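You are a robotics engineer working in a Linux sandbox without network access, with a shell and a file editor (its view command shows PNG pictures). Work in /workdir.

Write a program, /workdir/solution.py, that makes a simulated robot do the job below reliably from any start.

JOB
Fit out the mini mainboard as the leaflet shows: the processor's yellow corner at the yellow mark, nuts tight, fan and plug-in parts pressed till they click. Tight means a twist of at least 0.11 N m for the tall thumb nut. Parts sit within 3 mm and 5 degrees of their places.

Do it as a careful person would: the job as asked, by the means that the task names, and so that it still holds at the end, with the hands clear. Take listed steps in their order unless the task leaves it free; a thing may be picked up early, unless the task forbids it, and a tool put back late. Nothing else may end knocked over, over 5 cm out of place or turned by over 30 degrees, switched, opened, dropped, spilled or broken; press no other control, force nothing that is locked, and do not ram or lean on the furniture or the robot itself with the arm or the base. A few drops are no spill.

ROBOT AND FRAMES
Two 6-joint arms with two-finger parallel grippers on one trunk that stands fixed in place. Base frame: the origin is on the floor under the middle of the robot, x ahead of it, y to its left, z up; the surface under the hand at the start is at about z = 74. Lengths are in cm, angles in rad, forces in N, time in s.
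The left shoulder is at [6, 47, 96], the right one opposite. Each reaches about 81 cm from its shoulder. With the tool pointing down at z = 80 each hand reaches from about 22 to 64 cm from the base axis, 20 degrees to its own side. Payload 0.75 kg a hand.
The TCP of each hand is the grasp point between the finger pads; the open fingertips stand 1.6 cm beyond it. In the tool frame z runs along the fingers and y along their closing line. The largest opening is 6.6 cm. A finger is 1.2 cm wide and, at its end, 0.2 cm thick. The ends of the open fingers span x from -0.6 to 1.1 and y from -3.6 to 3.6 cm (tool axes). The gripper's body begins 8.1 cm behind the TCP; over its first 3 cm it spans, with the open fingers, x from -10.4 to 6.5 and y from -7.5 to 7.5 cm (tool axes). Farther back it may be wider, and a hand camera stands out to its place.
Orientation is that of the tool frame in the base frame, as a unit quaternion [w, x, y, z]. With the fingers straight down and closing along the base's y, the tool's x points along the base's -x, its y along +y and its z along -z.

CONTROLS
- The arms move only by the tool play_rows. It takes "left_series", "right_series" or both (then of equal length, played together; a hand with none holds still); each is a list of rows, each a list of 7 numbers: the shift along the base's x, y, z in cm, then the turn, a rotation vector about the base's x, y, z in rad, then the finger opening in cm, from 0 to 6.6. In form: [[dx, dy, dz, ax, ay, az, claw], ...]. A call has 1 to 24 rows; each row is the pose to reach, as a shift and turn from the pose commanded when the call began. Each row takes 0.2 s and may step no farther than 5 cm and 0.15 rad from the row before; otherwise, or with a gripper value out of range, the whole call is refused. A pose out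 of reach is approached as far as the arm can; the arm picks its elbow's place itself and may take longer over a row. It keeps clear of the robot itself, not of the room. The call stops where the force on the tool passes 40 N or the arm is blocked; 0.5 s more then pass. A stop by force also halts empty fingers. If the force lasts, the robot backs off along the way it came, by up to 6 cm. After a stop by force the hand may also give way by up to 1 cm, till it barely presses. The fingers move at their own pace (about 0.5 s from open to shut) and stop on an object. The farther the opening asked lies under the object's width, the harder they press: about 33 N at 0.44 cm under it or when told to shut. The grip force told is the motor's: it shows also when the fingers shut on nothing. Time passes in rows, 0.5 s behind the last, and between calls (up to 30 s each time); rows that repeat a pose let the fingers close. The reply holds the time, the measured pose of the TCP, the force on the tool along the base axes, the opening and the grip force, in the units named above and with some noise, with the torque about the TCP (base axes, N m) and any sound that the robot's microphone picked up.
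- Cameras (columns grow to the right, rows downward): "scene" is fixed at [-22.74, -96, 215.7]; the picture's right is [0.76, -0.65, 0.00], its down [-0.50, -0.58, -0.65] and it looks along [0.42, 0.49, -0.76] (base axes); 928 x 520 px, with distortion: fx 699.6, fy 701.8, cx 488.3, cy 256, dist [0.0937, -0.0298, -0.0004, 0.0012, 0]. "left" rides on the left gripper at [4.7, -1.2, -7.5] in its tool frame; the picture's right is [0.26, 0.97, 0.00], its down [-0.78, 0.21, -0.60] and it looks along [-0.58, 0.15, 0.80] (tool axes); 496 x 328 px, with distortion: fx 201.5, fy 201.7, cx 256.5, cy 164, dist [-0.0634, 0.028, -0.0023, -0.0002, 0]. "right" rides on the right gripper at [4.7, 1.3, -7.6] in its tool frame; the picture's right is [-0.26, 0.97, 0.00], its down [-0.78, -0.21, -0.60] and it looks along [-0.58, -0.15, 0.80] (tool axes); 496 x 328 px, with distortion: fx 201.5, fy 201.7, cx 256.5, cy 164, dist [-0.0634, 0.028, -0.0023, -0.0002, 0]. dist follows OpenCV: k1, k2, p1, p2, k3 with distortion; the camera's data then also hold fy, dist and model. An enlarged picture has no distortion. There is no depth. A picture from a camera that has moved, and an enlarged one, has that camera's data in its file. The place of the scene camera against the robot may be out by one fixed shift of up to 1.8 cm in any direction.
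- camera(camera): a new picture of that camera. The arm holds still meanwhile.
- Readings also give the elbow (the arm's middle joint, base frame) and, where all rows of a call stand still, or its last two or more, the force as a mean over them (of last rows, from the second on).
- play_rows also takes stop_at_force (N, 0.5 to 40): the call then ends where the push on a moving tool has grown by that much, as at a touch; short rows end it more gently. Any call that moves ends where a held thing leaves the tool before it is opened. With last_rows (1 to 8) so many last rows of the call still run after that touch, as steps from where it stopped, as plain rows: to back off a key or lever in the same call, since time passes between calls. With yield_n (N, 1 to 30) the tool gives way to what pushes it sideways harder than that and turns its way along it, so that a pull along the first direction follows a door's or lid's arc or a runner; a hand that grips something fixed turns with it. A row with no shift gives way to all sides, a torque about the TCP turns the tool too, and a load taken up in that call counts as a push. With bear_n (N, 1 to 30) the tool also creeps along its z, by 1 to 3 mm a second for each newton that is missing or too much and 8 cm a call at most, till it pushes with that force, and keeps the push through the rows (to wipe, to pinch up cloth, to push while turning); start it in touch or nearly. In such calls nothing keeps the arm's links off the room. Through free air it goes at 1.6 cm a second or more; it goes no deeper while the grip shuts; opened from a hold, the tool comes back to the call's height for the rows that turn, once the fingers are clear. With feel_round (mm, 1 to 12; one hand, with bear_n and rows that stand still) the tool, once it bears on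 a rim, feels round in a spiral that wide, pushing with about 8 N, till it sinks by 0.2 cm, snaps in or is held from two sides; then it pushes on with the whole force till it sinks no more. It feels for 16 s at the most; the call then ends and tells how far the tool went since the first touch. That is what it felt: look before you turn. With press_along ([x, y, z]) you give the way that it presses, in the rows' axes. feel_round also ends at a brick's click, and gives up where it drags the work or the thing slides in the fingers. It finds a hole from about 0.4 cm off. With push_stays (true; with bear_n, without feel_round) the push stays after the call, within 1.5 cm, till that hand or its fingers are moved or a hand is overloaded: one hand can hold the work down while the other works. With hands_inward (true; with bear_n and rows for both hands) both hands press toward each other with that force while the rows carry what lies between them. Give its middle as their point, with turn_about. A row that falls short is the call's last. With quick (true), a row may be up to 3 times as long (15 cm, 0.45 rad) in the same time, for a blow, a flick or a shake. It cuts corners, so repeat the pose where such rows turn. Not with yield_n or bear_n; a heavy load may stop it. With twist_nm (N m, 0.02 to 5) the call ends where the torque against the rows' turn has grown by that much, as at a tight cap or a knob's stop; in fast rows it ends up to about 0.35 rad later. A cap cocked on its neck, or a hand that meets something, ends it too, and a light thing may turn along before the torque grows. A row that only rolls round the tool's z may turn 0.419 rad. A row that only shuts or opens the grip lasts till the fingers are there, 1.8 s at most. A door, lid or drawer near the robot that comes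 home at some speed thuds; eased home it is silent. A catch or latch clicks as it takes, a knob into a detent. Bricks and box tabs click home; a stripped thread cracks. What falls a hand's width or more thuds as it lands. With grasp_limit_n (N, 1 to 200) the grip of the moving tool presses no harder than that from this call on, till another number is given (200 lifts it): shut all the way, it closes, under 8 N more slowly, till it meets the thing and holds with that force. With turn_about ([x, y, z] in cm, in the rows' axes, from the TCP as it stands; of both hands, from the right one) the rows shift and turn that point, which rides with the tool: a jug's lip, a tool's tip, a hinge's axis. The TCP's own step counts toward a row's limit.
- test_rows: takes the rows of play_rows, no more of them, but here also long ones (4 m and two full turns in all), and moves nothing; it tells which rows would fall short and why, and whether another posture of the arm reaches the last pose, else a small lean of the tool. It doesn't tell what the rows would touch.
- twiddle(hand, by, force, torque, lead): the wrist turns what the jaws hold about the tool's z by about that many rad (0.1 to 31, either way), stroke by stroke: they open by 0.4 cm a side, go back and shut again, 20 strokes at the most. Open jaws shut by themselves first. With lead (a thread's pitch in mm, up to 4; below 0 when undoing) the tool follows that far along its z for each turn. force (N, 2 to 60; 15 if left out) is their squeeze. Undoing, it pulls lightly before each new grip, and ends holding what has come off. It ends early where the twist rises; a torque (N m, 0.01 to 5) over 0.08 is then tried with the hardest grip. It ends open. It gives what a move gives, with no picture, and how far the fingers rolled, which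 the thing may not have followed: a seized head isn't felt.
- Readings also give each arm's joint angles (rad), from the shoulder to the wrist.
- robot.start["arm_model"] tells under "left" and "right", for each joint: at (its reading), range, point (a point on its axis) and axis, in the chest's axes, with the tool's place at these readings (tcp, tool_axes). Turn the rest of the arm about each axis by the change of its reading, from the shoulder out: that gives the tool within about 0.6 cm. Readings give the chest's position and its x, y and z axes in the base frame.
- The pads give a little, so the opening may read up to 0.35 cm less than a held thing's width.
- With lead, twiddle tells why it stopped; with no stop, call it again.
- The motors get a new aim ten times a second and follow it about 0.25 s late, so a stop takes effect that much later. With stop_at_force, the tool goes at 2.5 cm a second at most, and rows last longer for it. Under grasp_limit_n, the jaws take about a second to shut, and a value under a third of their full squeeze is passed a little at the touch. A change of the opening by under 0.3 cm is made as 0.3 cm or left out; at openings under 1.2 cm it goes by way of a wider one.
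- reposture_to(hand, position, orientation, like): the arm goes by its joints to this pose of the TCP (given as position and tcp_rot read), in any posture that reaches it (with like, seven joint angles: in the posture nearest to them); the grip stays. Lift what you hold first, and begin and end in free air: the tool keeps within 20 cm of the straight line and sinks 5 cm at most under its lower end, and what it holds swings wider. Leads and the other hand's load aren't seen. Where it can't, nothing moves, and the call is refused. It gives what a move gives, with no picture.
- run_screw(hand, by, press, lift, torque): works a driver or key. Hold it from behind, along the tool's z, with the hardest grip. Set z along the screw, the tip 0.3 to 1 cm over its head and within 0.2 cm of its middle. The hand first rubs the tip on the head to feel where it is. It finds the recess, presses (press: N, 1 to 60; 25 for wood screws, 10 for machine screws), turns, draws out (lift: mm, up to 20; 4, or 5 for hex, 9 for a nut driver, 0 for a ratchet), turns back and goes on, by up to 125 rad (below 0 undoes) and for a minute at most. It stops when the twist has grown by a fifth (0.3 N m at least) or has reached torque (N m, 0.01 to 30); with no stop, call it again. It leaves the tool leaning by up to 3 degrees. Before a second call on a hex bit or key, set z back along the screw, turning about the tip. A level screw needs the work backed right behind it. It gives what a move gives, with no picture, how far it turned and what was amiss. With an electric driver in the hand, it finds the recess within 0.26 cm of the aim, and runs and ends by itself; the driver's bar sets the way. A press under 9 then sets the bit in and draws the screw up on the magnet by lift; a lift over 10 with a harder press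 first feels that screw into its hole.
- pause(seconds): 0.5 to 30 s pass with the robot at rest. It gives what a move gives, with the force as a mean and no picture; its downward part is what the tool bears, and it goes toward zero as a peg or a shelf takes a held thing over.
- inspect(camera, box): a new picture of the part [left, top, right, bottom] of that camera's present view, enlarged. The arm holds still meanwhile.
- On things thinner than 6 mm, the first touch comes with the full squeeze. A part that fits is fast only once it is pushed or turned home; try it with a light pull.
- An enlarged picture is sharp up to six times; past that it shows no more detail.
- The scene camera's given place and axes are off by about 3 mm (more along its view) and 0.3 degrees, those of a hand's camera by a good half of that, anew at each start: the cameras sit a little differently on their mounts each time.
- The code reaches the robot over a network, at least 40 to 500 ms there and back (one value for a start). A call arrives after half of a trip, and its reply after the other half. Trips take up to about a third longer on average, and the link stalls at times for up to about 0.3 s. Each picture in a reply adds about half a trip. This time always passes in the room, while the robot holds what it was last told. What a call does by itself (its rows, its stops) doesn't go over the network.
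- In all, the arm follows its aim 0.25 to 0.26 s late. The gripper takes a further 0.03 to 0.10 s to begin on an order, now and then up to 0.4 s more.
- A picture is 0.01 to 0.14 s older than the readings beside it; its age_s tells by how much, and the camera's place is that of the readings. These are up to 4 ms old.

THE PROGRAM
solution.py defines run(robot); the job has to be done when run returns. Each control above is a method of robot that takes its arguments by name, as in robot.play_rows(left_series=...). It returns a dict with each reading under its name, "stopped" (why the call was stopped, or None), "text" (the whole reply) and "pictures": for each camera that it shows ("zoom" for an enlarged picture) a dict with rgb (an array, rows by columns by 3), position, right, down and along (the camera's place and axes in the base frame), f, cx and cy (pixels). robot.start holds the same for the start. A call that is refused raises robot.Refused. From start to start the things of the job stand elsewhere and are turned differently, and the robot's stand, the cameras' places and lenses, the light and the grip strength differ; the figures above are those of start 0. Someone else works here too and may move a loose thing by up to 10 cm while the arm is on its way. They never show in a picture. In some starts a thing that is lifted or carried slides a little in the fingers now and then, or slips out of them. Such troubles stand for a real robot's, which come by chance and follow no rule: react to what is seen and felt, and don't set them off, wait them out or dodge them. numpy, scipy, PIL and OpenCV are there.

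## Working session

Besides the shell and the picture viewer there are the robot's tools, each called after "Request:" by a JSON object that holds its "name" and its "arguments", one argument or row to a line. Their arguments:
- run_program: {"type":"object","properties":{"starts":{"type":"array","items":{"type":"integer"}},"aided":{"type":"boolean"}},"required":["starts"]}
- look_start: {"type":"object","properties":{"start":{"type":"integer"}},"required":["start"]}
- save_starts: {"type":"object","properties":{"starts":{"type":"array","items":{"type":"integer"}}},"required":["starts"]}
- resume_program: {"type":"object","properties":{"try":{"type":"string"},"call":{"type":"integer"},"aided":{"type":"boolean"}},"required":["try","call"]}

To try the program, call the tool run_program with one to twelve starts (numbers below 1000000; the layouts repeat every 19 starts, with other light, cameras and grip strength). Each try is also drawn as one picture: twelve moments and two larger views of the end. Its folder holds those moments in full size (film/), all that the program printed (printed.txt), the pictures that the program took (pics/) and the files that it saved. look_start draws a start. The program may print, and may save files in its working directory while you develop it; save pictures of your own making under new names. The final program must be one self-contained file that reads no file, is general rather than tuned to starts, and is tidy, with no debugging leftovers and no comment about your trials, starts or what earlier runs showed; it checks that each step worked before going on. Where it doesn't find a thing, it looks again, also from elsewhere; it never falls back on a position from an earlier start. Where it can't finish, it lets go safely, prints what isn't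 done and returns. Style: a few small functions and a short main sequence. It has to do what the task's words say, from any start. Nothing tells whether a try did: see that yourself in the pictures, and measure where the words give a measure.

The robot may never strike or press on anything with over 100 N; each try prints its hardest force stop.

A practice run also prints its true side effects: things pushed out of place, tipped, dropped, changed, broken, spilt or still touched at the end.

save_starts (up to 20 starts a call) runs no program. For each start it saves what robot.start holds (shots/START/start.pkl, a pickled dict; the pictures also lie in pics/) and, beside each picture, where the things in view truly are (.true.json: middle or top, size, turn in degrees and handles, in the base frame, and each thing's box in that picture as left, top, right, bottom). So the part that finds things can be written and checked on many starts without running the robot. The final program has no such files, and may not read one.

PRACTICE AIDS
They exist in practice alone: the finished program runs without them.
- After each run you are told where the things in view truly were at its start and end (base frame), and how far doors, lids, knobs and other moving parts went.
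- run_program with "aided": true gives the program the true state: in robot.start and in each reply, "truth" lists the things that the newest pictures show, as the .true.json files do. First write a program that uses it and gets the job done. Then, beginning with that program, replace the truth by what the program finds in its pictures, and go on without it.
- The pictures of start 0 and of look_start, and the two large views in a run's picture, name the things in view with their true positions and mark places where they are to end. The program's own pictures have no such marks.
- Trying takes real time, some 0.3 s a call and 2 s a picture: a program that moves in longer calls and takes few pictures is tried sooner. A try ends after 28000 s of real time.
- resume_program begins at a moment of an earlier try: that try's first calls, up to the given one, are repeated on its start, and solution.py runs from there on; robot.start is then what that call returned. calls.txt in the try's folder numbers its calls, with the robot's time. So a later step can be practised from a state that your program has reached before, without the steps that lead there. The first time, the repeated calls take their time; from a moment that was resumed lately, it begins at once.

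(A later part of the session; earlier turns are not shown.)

```bash
cd /workdir && cat src/1_geometry.py src/2_vision.py
```

```text
import cv2
import numpy as np
from scipy.optimize import least_squares
from scipy.spatial import ConvexHull
from scipy.spatial.transform import Rotation

X, Y, Z = np.eye(3)


def unit(v):
    return v / (np.linalg.norm(v, axis=-1, keepdims=True) + 1e-12)


def pose(at=(0, 0, 0), turn=(0, 0, 0)):
    T = np.eye(4)
    T[:3, 3] = at
    T[:3, :3] = turn if np.ndim(turn) == 2 else Rotation.from_rotvec(turn).as_matrix()
    return T


def inv(T):
    return pose(-T[:3, 3] @ T[:3, :3], T[:3, :3].T)


def apply(T, points):
    return points @ T[:3, :3].T + T[:3, 3]


def offset(A, B):
    """Shift and turn that lead from pose A to pose B, in A's axes."""
    D = inv(A) @ B
    return np.r_[D[:3, 3], Rotation.from_matrix(D[:3, :3]).as_rotvec()]


def nudged(T, d):
    return T @ pose(d[:3], d[3:6])


class Solid:
    """A convex body. Its colour is relative to the bench; None marks one that only hides things."""

    def __init__(self, corners, colour=None, sides=None):
        self.corners = np.array(corners, float)
        self.colour, self.sides = colour, sides
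        hull = ConvexHull(self.corners)
        self.planes = np.unique(hull.equations.round(6), axis=0)
        edges = [(*np.delete(tri, k), i, j) for i, tri in enumerate(hull.simplices)
                 for k, j in enumerate(hull.neighbors[i])
                 if j > i and hull.equations[i, :3] @ hull.equations[j, :3] < 0.9999]
        a, b, i, j = np.array(edges).T
        self.ends = np.sort([a, b], axis=0).T
        self.faces = np.stack([hull.equations[i, :3], hull.equations[j, :3]], 1)
        self.middle = self.corners.mean(0)
        self.radius = np.linalg.norm(self.corners - self.middle, axis=1).max()


def prism(outline, z0, z1, *colours):
    return Solid([(x, y, z) for z in (z0, z1) for x, y in outline], *colours)


def box(x, y, half_x, half_y, z0, z1, *colours, cut=0):
    corner = [(half_x, half_y - cut), (half_x - cut, half_y)][:2 if cut else 1]
    return prism([(x + i * a, y + j * b) for a, b in corner for i in (-1, 1) for j in (-1, 1)], z0, z1, *colours)


def drum(x, y, radius, z0, z1, *colours, n=20):
    a = np.arange(n) * 2 * np.pi / n
    r = radius * 2 / (1 + np.cos(np.pi / n))
    return prism(np.c_[x + r * np.cos(a), y + r * np.sin(a)], z0, z1, *colours)


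def rim(x, y, half_x, half_y, wall, z0, z1, *colours):
    return [box(x + s * (half_x + wall / 2), y, wall / 2, half_y + wall, z0, z1, *colours) for s in (-1, 1)] + \
           [box(x, y + s * (half_y + wall / 2), half_x + wall, wall / 2, z0, z1, *colours) for s in (-1, 1)]


class View:
    """An undistorted picture with the pose of its camera."""

    def __init__(self, picture, T, white=(150, 150, 150)):
        self.rgb = picture['rgb'].astype(np.float32) / np.float32(white)
        self.f, self.centre = picture['f'], np.array([picture['cx'], picture['cy']]) - 0.5
        self.size = np.array(self.rgb.shape[1::-1])
        self.T = T
        self.covers = []

    def project(self, points):
        p = apply(inv(self.T), points)
        return p[..., :2] / np.maximum(p[..., 2:], 0.01) * self.f + self.centre

    def rays(self, pixels):
        return unit(np.c_[(pixels - self.centre) / self.f, np.ones(len(pixels))]) @ self.T[:3, :3].T

    def inside(self, pixels, margin=0):
        return ((pixels >= margin) & (pixels <= self.size - 1 - margin)).all(-1)

    def colours(self, pixels):
        return cv2.remap(self.rgb, pixels.astype(np.float32), None, cv2.INTER_LINEAR, borderMode=cv2.BORDER_REPLICATE)


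def trace(view, pixels, scene):
    """Distance, expected colour (nan if unknown) and surface normal along the pixels' rays."""
    rays = view.rays(pixels)
    far = np.full(len(rays), np.inf)
    colour, normal = np.full((len(rays), 3), np.nan), np.zeros((len(rays), 3))
    for solids, T in scene:
        eye, ways = apply(inv(T), view.T[:3, 3]), rays @ T[:3, :3]
        for solid in solids:
            to = solid.middle - eye
            near = np.flatnonzero((ways @ to) ** 2 > to @ to - solid.radius ** 2)
            if not len(near):
                continue
            slope = ways[near] @ solid.planes[:, :3].T
            t = -(solid.planes[:, :3] @ eye + solid.planes[:, 3]) / (slope + 1e-12)
            entry = np.where(slope < 0, t, -np.inf)
            face, first = entry.argmax(1), entry.max(1)
            hit = (first > 0) & (first < np.where(slope < 0, np.inf, t).min(1)) & (first < far[near])
            near, faces = near[hit], solid.planes[face[hit], :3] @ T[:3, :3].T
            far[near], normal[near] = first[hit], faces
            colour[near] = shade(solid, faces)
    return far, colour, normal


def shade(solid, normals):
    if solid.colour is None:
        return np.nan
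    top = np.clip(normals[:, 2:], 0, 1)
    side = 0.7 * np.array(solid.colour) if solid.sides is None else np.array(solid.sides)
    return np.where(top > 0.95, solid.colour, top * solid.colour + (1 - top) * side)


def outline(view, solids, T, around):
    """Points on the visible edges of a thing, their normals in the picture and the colours on both sides."""
    eye = apply(inv(T), view.T[:3, 3])
    rows = []
    for k, solid in enumerate(solids):
        a, b = solid.corners[solid.ends.T]
        facing = np.einsum('eij,ej->ei', solid.faces, eye - a) > 0
        sharp = (solid.faces[:, 0] * solid.faces[:, 1]).sum(1) < 0.6
        shown = np.flatnonzero((facing[:, 0] != facing[:, 1]) | facing.all(1) & sharp)
        step = 4 * np.linalg.norm(eye - solid.middle) / view.f
        count = np.ceil(np.linalg.norm(b - a, axis=1)[shown] / step).astype(int)
        edge = np.repeat(shown, count)
        part = np.concatenate([(np.arange(n) + 0.5) / n for n in count] + [[]])[:, None]
        rows.append(np.c_[a[edge] + part * (b - a)[edge], unit(b - a)[edge], edge * 0 + k, solid.ends[edge], part])
    rows = np.vstack(rows)
    rows = rows[view.inside(view.project(apply(T, rows[:, :3])), 4)]
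    points = apply(T, rows[:, :3])
    pixels = view.project(points)
    along = unit(view.project(apply(T, rows[:, :3] + 0.01 * rows[:, 3:6])) - pixels)
    across = along[:, ::-1] * (1, -1)
    probes = pixels + np.array([-0.1, 0.1, -1.5, 1.5])[:, None, None] * across
    far, colour, normal = trace(view, probes.reshape(-1, 2), [(solids, T), *around, *view.covers])
    far, colour, normal = far.reshape(4, -1), colour.reshape(4, -1, 3), normal.reshape(4, -1, 3)
    depth = np.linalg.norm(points - view.T[:3, 3], axis=1)
    seen = np.abs(far[:2] - depth).min(0) < 0.03
    seen &= far[:2].min(0) > depth - 0.03
    clean = (np.abs(colour[:2] - colour[2:]).max((0, 2)) < 0.08)
    keep = seen & clean & (np.linalg.norm(colour[3] - colour[2], axis=1) > 0.1)
    return rows[keep], pixels[keep], across[keep], colour[2][keep], colour[3][keep]


def edge_scores(view, pixels, across, before, after, reach):
    """How well the picture matches each expected colour step, at shifts of -reach..reach pixels."""
    shifts = np.arange(-reach - 3, reach + 3.1, 0.5)
    lines = pixels[:, None] + shifts[:, None] * across[:, None]
    aside = across[:, None, ::-1] * (1, -1)
    line = sum(view.colours(lines + s * aside) for s in (-1.2, 0, 1.2)) / 3
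    step = (after - before)[:, None]
    size = np.linalg.norm(step, axis=2)
    slope = ((line[:, 8:-4] - line[:, 4:-8]) * step).sum(2) / size
    miss = mismatch(line[:, 1:-11], before[:, None]) + mismatch(line[:, 11:-1], after[:, None])
    strength = np.maximum(slope, 0) / (0.3 * size + 0.05)
    return strength / (1 + strength) * 2 / (1 + miss) * view.inside(lines[:, 6:-6], 2), slope


def mismatch(seen, expected):
    """Squared colour distance that forgives brightness more than hue."""
    d = np.log((seen + 0.15) / (expected + 0.15))
    light = d.mean(-1)
    return (light / 0.55) ** 2 + (((d - light[..., None]) / 0.35) ** 2).sum(-1)


def motion(view, T, points, across):
    """Pixels across each edge per unit of the thing's own shift and turn."""
    here = view.project(apply(T, points))
    return np.stack([((view.project(apply(nudged(T, d), points)) - here) * across).sum(1)
                     for d in np.eye(6) * 1e-4], 1) * 1e4


def peaks(score, slope, reach):
    """Sub-pixel places of the edges along each line, with their scores."""
    left, mid, right = slope[:, :-2], slope[:, 1:-1], slope[:, 2:]
    top = (mid > left) & (mid >= right)
    place = np.arange(-reach + 0.5, reach, 0.5) + 0.25 * (right - left) / np.where(top, 2 * mid - left - right, 1)
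    return np.where(top, place, 0), np.where(top, score[:, 1:-1], 0)


def reliance(view, T, rows, across):
    """Weights of edge points. Those on one side of one solid share their error, so they share one vote."""
    group = rows[:, 6].astype(int) * 4 + np.rint(np.arctan2(*across.T) * 4 / np.pi).astype(int) % 4
    distance = np.linalg.norm(apply(T, rows[:, :3]) - view.T[:3, 3], axis=1)
    return 2 / (np.bincount(group)[group] + 12) / (.4 ** 2 + (.012 * view.f / distance) ** 2)


def fit(solids, start, spread, views, around=(), rounds=4):
    """Fits a thing's pose to its edges. `spread` (6 x n) spans the doubt about `start`, in its own axes.

    Gives the pose and the share of its edges that were found."""
    spread = np.diag(spread) if np.ndim(spread) == 1 else spread
    n = spread.shape[1]
    state, share = np.zeros(n), 0
    for turn in range(rounds):
        T = nudged(start, spread @ state)
        edges = [(view, *outline(view, solids or view.shape, T, around)) for view in views]
        edges = [e for e in edges if len(e[1])]
        if sum(len(e[1]) for e in edges) < 12:
            return T, 0
        J = np.vstack([motion(view, T, rows[:, :3], across) for view, rows, _, across, *_ in edges]) @ spread
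        trust = np.concatenate([reliance(view, T, rows, across) for view, rows, _, across, *_ in edges])
        width = 0.35 ** turn
        reach = int(np.clip(3 * width * np.percentile(np.linalg.norm(J, axis=1), 80), 4, 60))
        score, slope = map(np.vstack, zip(*[edge_scores(e[0], *e[2:], reach) for e in edges]))
        move = search(score, J, trust, state, width, reach) if turn < rounds - 1 else np.zeros(n)
        place, worth = peaks(score, slope, reach)
        for tolerance in (3, 2, 1.5, 1.5, 1.2, 1.2):
            miss = place - (J @ move)[:, None]
            weight = worth / (1 + (miss / tolerance) ** 2) ** 2
            best = np.arange(len(J)), weight.argmax(1)
            weight, miss = weight[best] * trust, miss[best]
            move += np.linalg.solve(J.T @ (J * weight[:, None]) + np.eye(n), J.T @ (weight * miss) - state - move)
        state = state + move
        share = np.average((np.abs(miss) < 1.5) & (worth[best] > 0.25), weights=trust)
    return nudged(start, spread @ state), share


def search(score, J, trust, state, width, reach):
    """The move that lays most edge points on matching steps, by ever narrower random sampling."""
    chance = np.random.default_rng(0)
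    some = chance.choice(len(J), 300, p=trust / trust.sum())
    score, J = score[some], J[some]
    score = cv2.dilate(score.astype(np.float32), np.ones((1, 3)))
    moves = chance.normal(size=(1500, len(state))) * width
    moves[0] = 0
    for blur in (reach / 6, reach / 12, reach / 24, 0.3):
        soft = cv2.GaussianBlur(score, (0, 1), 2 * max(blur, 0.3), borderType=cv2.BORDER_CONSTANT)
        columns = np.clip(np.rint((moves @ J.T + reach) * 2).astype(int), 0, score.shape[1] - 1)
        worth = soft[np.arange(len(J)), columns].mean(1)
        worth *= 1 - 0.008 * ((state + moves) ** 2).sum(1)
        elite = moves[np.argsort(-worth)[:30]]
        sharpness = J.T @ J / len(J) / max(blur, 0.5) ** 2 + np.eye(len(state)) * 4 / width ** 2
        jumps = chance.normal(size=(900, len(state))) @ np.linalg.cholesky(np.linalg.inv(sharpness)).T
        moves = np.vstack([elite, np.repeat(elite, 30, 0) + jumps])
    return elite[0]
```

```bash
cd /workdir && cat src/3_shapes.py src/4_hand.py src/5_calibrate.py
```

```text
TABLE = 74.0
GREEN, WHITE, DARK, BLACK = (.41, .6, .47), (1.42, 1.39, 1.37), (.44, .45, .46), (.2, .2, .2)
YELLOW, WOOD, METAL, DULL = (1.5, 1.35, .6), (1., .76, .52), (1.15, 1.13, 1.1), (.62, .62, .62)
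CORNERS = [(-1, -1), (-1, 1), (1, 1), (1, -1)]
SOCKET = np.array([-2.2, 1.2])
STUDS = [SOCKET + 3.75 * np.array(corner) for corner in CORNERS]
SLOTS = (5., 7.3)


def mark(x, y, leg, z):
    return prism([(x, y), (x + leg, y), (x, y + leg)], z, z + .005, YELLOW)


def board_shape():
    z, mirror, plastic = 1.36, (.22, .37, .29), (.33, .33, .34)
    shape = [box(0, 0, 9.29, 9.29, 0, .57, DARK, (.28, .28, .28), cut=.3), box(0, 0, 8.48, 8.48, 1.15, z, GREEN, cut=.1),
             mark(-5.3, -1.15, .92, z), box(5.9, -7.75, 1.5, .45, z, 2.43, WHITE, DULL),
             box(*SOCKET, 1.92, 1.92, z, 1.5, WHITE), box(*SOCKET, 1.745, 1.745, z, 1.505, (1.05, .88, .42)),
             *rim(*SOCKET, 1.92, 1.92, .2, z, 1.69, WHITE, (.75, .75, .75)),
             box(2.6, -6.2, 1.54, 1.54, z, 1.745, WHITE, DULL), box(-7.2, 1.2, 1.04, 1.64, z, 1.74, plastic, BLACK),
             box(-3.6, -6.2, 4.23, 1.33, z, 1.75, plastic, BLACK)]
    for x in SLOTS:
        shape += [box(x, .8, .34, 6.7, z, 2.01, (.3, .3, .3), (.13, .13, .13))]
        shape += [box(x, .8 + end, .335, .245, z, 2.24, WHITE, DULL) for end in (-6.945, 6.945)]
    for x, half, top in (-6.6, .79, 2.72), (-4.5, .74, 2.82), (-2.4, .79, 2.02), (-.21, .73, 2.82), (1.99, .58, 2.32):
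        shape += [box(x, 7.65, half, .84, z, top, METAL, mirror)]
    shape += [drum(-4.39 + .8 * k, 5.79, .27, z, 2.16, METAL, mirror, n=10) for k in range(6)]
    shape += [drum(8 * i, 8 * j, .24, z, 1.54, METAL, n=10) for i, j in CORNERS]
    return shape + [drum(*stud, .2, z, 3.88, METAL, DULL, n=10) for stud in STUDS]


def cooler_shape():
    shape = [box(0, 0, 2.7, 2.58, .46, .8, DULL, DULL), box(0, 0, 1.5, 1.5, 0, .46)]
    shape += [box(x, 0, .07, 2.58, .8, 2.79, METAL, (.55, .55, .55)) for x in np.linspace(-2.63, 2.63, 14)]
    for i, j in CORNERS:
        x, y = (i + j) / 2, (i - j) / 2
        shape += [box(2.65 * x, 2.65 * y, .09 + 1.3 * abs(y), .09 + 1.3 * abs(x), 2.4, 3.02, METAL, DULL),
                  drum(3.75 * i, 3.75 * j, .69, .46, .62, METAL, DULL),
                  drum(3.75 * i, 3.75 * j, .25, .62, .625, (.4, .4, .4), n=12),
                  prism([(i * (a + s), j * (a - s)) for a in (2, 3.45) for s in (-.34, .34)], .46, .619, METAL, DULL)]
    return shape


def finger_shape(width, grow=0, colour=(.18, .18, .18)):
    """Both fingers in the tool frame; `grow` thickens them."""
    levels = [(1.44 + grow, .5, 0, .18), (-3.7, 1.9, .48, 2.45), (-4.5, 2.7, .72, 2.64), (-5.25, 2.75, .72, 2.64),
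              (-7.4, 1.8, .95, 2.6)]
    rings = [[(i * (half + grow), y + width / 2, z) for i in (-1, 1) for y in (inner - grow, outer + grow)]
             for z, half, inner, outer in levels]
    return [Solid(apply(FINGERS, np.vstack(part) * (1, side, 1)), shade, shade)
            for part, shade in ((rings[:2], colour), (rings[1:], None)) for side in (-1, 1)]


FINGERS = pose((.27, 0, .2), Y * .063)
BENCH = ([box(0, 0, 300, 300, -1, 0, (1, 1, 1))], pose(Z * TABLE))
BOARD = board_shape()
SHAPES = {
    'processor': [box(0, 0, 1.88, 1.88, 0, .135, (.38, .63, .46)),
                  box(0, 0, 1.58, 1.58, .135, .58, METAL, (.45, .6, .5), cut=.11), mark(-1.425, -1.425, 1.275, .58)],
    'heat sink': [box(0, 0, 1.3, 1.3, 0, .5, (.7, .5, .15), (.5, .38, .14))]
    + [box(x, 0, .06, 1.3, .5, 1.69, (1.15, .9, .33), (.5, .35, .1)) for x in np.linspace(-1.24, 1.24, 9)],
    'drive': [box(0, 0, 3.99, 1.09, 0, .35, (.18, .28, .23)), box(0, 0, 3.76, 1.1, .35, .7, (.1, .2, .48), (.2, .3, .55))]
    + [box(0, y, 3.76, .06, .7, 1.2, (.38, .55, .96), (.15, .27, .55)) for y in np.linspace(-1.04, 1.04, 7)],
    'radio': [box(0, 0, .8, 1.4, 0, .6, (.66, .5, .9), (.38, .29, .52)),
              box(0, 0, .7, 1.1, .6, 1.25, (.66, .5, .9), (.38, .29, .52)), box(0, 0, .5, .81, 1.25, 1.255, (1.28,) * 3)],
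    'spacer': [drum(0, 0, .615, 0, 1.2, (1.42, .87, .48), (.8, .45, .25)),
               drum(0, 0, .24, -.005, 1.205, (.48, .2, .08), (.48, .2, .08), n=12)],
    'cooler': cooler_shape(),
    'nut': [drum(0, 0, .54, 0, 2.1, (.27, .27, .29), BLACK), drum(0, 0, .985, 2.1, 3.3, (.33, .34, .38), BLACK)],
    'fan': [box(0, 0, 2.5, 2.5, 0, 1.2, (.38, .38, .39), (.25, .25, .26), cut=.25), drum(0, 0, 2.3, 1.2, 1.205),
            drum(0, 0, .85, 1.2, 1.21, (1.25, 1.25, 1.25))]
    + [drum(2.065 * i, 2.065 * j, .155, 1.2, 1.205, (.09, .09, .09), n=10) for i, j in CORNERS],
    'memory': [Solid([(i * x, j * y, z) for x, y, z in ((.34, 6.35, .68), (.34, 6.35, 3.1), (.2, 6.15, 3.3)) for i, j in CORNERS],
                     (1., .3, .35), (.52, .14, .15)), box(0, 0, .07, 6.65, 0, .68, (1., .8, .4))],
}
SHOULDERS = {'left': np.array([6, 47, 96.]), 'right': np.array([6, -47, 96.])}
UPPER_ARM, FOREARM, WRIST = np.array([5.955, 0, 30]), 30, 19.98
OPEN = 6.6


def spin(axis, angle):
    return Rotation.from_rotvec(np.multiply.outer(angle, axis)).as_matrix()


def forward(side, q):
    """Tool pose for six joint angles."""
    R = spin(Z, q[0]) @ spin(Y, q[1])
    elbow = SHOULDERS[side] + R @ UPPER_ARM
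    R = R @ spin(Y, q[2] - np.pi / 2)
    tool = R @ spin(X, q[3]) @ spin(Y, q[4]) @ spin(X, q[5]) @ spin(Y, np.pi / 2)
    return pose(elbow + FOREARM * R[:, 0] + WRIST * tool[:, 2], tool)


def inverse(side, T):
    """Joint angles for one or many tool poses."""
    x, y, z = (T[..., :3, 3] - WRIST * T[..., :3, 2] - SHOULDERS[side]).T
    out, upper, crook = np.hypot(x, y), np.linalg.norm(UPPER_ARM), np.arctan2(UPPER_ARM[0], UPPER_ARM[2])
    bend = np.arccos(np.clip((out ** 2 + z ** 2 - upper ** 2 - FOREARM ** 2) / (2 * upper * FOREARM), -1, 1))
    swing = np.arctan2(y, x)
    lift = np.arctan2(out, z) - np.arctan2(FOREARM * np.sin(bend), upper + FOREARM * np.cos(bend)) - crook
    M = spin(Y, np.pi / 2 - lift - bend - crook) @ spin(Z, -swing) @ T[..., :3, :3] @ spin(Y, -np.pi / 2)
    return np.stack([swing, lift, bend + crook, np.arctan2(M[..., 1, 0], -M[..., 2, 0]),
                     np.arccos(np.clip(M[..., 0, 0], -1, 1)), np.arctan2(M[..., 0, 1], M[..., 0, 2])], -1)


def lag(q, way):
    """How far the soft joints rest behind their command, after moving in the given directions."""
    load, lean = np.sin(q[1] + .196), np.cos(q[1] + q[2] + q[4] - np.pi / 2)
    return (way * (5, 6.3 + 10.4 * load, 8, 3, 1.7, 5) - np.array([0, 7.1 + 19.6 * load, 10, 0, 6 * lean, 0])) / 1000


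def upright(at, yaw=0., lean=0.):
    """A tool pose that points down and leans towards the direction `yaw`."""
    return pose(at, spin(Z, yaw) @ spin(Y, np.pi - lean))


def shifted(T, by):
    return pose(by) @ T


def camera_pose(picture):
    axes = np.array([picture['right'], picture['down'], picture['along']]).T
    return pose(picture['position'], Rotation.from_matrix(axes).as_matrix())


class Hand:
    """One arm with its gripper and camera. Poses are true ones; `offsets` leads from the motors' readings to them."""

    def __init__(self, robot, side):
        self.robot, self.side = robot, side
        self.offsets, self.opening, self.white = np.zeros(6), OPEN, np.array([150., 150., 150.])
        self.note(robot.start)
        self.lens = robot.start['pictures'][side]
        self.given_mount = self.mount = inv(self.read) @ camera_pose(self.lens)
        self.aim, self.wanted = self.read, self.q

    def note(self, reply):
        w, x, y, z = reply[self.side + '_tcp_rot']
        self.read = pose(reply[self.side + '_position'], Rotation.from_quat([x, y, z, w]).as_matrix())
        self.q = inverse(self.side, self.read)
        self.width, self.reply = reply[self.side + '_width'], reply
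        self.force = np.array(reply.get(self.side + '_mean force', reply[self.side + '_force']))

    def true(self, q):
        return forward(self.side, q + self.offsets)

    def joints(self, T):
        return inverse(self.side, T) - self.offsets

    @property
    def pose(self):
        return self.true(self.q)

    def play(self, path, **how):
        """Follows joint angles, one set a row, and makes up for the joints' lag. Tells whether it was stopped."""
        behind = [self.q, self.q, *path]
        aims = [forward(self.side, q + lag(q, np.clip((q - old) / .003, -1, 1))) for q, old in zip(path, behind)]
        rows = []
        for old, new in zip([self.aim, *aims], aims):
            d = offset(old, new)
            n = int(max(np.linalg.norm(d[:3]) / 4.8, np.linalg.norm(d[3:]) / .145)) + 1
            rows += [nudged(old, d * k / n) for k in range(1, n + 1)]
        self.wanted = path[-1]
        return any(self.send(rows[first:first + 24], **how) for first in range(0, len(rows), 24))

    def send(self, aims, **how):
        rows = [[*(T[:3, 3] - self.aim[:3, 3]), *Rotation.from_matrix(T[:3, :3] @ self.aim[:3, :3].T).as_rotvec(),
                 self.opening] for T in aims]
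        self.note(self.robot.play_rows(**{self.side + '_series': np.round(rows, 5).tolist()}, **how))
        if not self.reply['stopped']:
            self.aim = aims[-1]
            return False
        d = offset(self.aim, aims[-1])
        part = offset(self.aim, self.read)[:3] @ d[:3] / (d[:3] @ d[:3] + 1e-9)
        self.aim = nudged(self.aim, d * part) if "row's line" in self.reply['text'] else self.read
        self.wanted = self.q
        return True

    def go(self, T, step=2.5, **how):
        """Moves the tool along a straight line."""
        start = self.true(self.wanted)
        d = offset(start, T)
        n = int(max(np.linalg.norm(d[:3]) / step, np.linalg.norm(d[3:]) / .09)) + 1
        return self.play([self.joints(nudged(start, d * k / n)) for k in range(1, n + 1)], **how)

    def swing(self, T):
        """Moves by the joints; afterwards the commanded pose is known exactly."""
        self.wanted = self.joints(T)
        self.aim = forward(self.side, self.wanted + lag(self.wanted, np.sign(self.wanted - self.q)))
        x, y, z, w = Rotation.from_matrix(self.aim[:3, :3]).as_quat()
        like = np.insert(self.wanted * ((-1, 1, 1, -1, 1, -1) if self.side == 'left' else 1), 2, 0)
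        self.note(self.robot.reposture_to(hand=self.side, position=self.aim[:3, 3].tolist(), orientation=[w, x, y, z],
                                          like=like.tolist()))

    def grip(self, opening, **how):
        self.opening = float(np.clip(opening, 0, OPEN))
        self.send([self.aim] * 3, **how)

    def look(self, points=None):
        """A view from the hand's camera, enlarged to frame the given points."""
        size = np.array(self.lens['rgb'].shape[1::-1])
        low, high = size * 0, size
        if points is not None:
            p = apply(inv(self.pose @ self.mount), points)
            p = np.clip(p[:, :2] / np.maximum(p[:, 2:], .1), -1.3, 1.3)
            square = (p ** 2).sum(1, keepdims=True)
            p = p * (1 + self.lens['dist'][0] * square + self.lens['dist'][1] * square ** 2)
            p = p * self.lens['f'] + (self.lens['cx'], self.lens['cy'])
            span = size * np.clip((np.ptp(p, axis=0) / size).max() * 1.1, 1 / 6, 1)
            low = np.clip((p.min(0) + p.max(0) - span) / 2, 0, size - span)
            high = low + span
        picture = self.robot.inspect(camera=self.side, box=[int(v) for v in (*low, *high)])['pictures']['zoom']
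        self.q = inverse(self.side, camera_pose(picture) @ inv(self.given_mount))
        view = View(picture, self.pose @ self.mount, self.white)
        view.q, view.covers = self.q, [(finger_shape(self.width, .06, None), self.pose)]
        return view


def bench_grey(rgb):
    pixels = rgb.reshape(-1, 3).astype(float)
    grey = (np.ptp(pixels, axis=1) < .22 * pixels.max(1)) & (pixels.max(1) > 80) & (pixels.max(1) < 215)
    return np.median(pixels[grey], 0)


def fit_mount(hand):
    """Finds the camera's true place on the gripper from the fingers, at three openings."""
    views, sky = [], ([box(0, 0, 900, 900, 30, 31, (1, 1, 1), (1, 1, 1))], np.eye(4))
    for opening in (1.5, 4, OPEN):
        hand.grip(opening)
        view = hand.look(apply(hand.pose, np.array([[0, y, z] for y in (-4.2, 4.2) for z in (-2.5, 2.5)])))
        view.T, view.covers, view.shape = hand.given_mount, [], finger_shape(hand.width)
        views.append(view)
    T, share = fit(None, np.eye(4), np.array([.2, .2, .2, .004, .004, .004]), views, [sky], rounds=4)
    hand.mount = inv(T) @ hand.given_mount
    return share


def fit_offsets(hands, sightings, board):
    """Finds the joint offsets of the arms and the board's pose that explain all sightings of the board."""
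    def place(x):
        return nudged(board, np.r_[x[0], x[1], 0, 0, 0, x[2]])

    def misfit(x):
        rows = [x[:3] / (5, 5, .2), x[3:] / .04]
        for hand, q, seen in sightings:
            tool = forward(hand.side, q + x[3:].reshape(-1, 6)[hands.index(hand)])
            rows.append(offset(tool, place(x) @ inv(seen)) / (.06, .06, .06, .004, .004, .004))
        return np.concatenate(rows)

    x = least_squares(misfit, np.zeros(3 + 6 * len(hands)), loss='soft_l1', f_scale=3).x
    for hand, offsets in zip(hands, x[3:].reshape(-1, 6)):
        hand.offsets = offsets
    return place(x), misfit(x)[3 + 6 * len(hands):].reshape(-1, 6)
```

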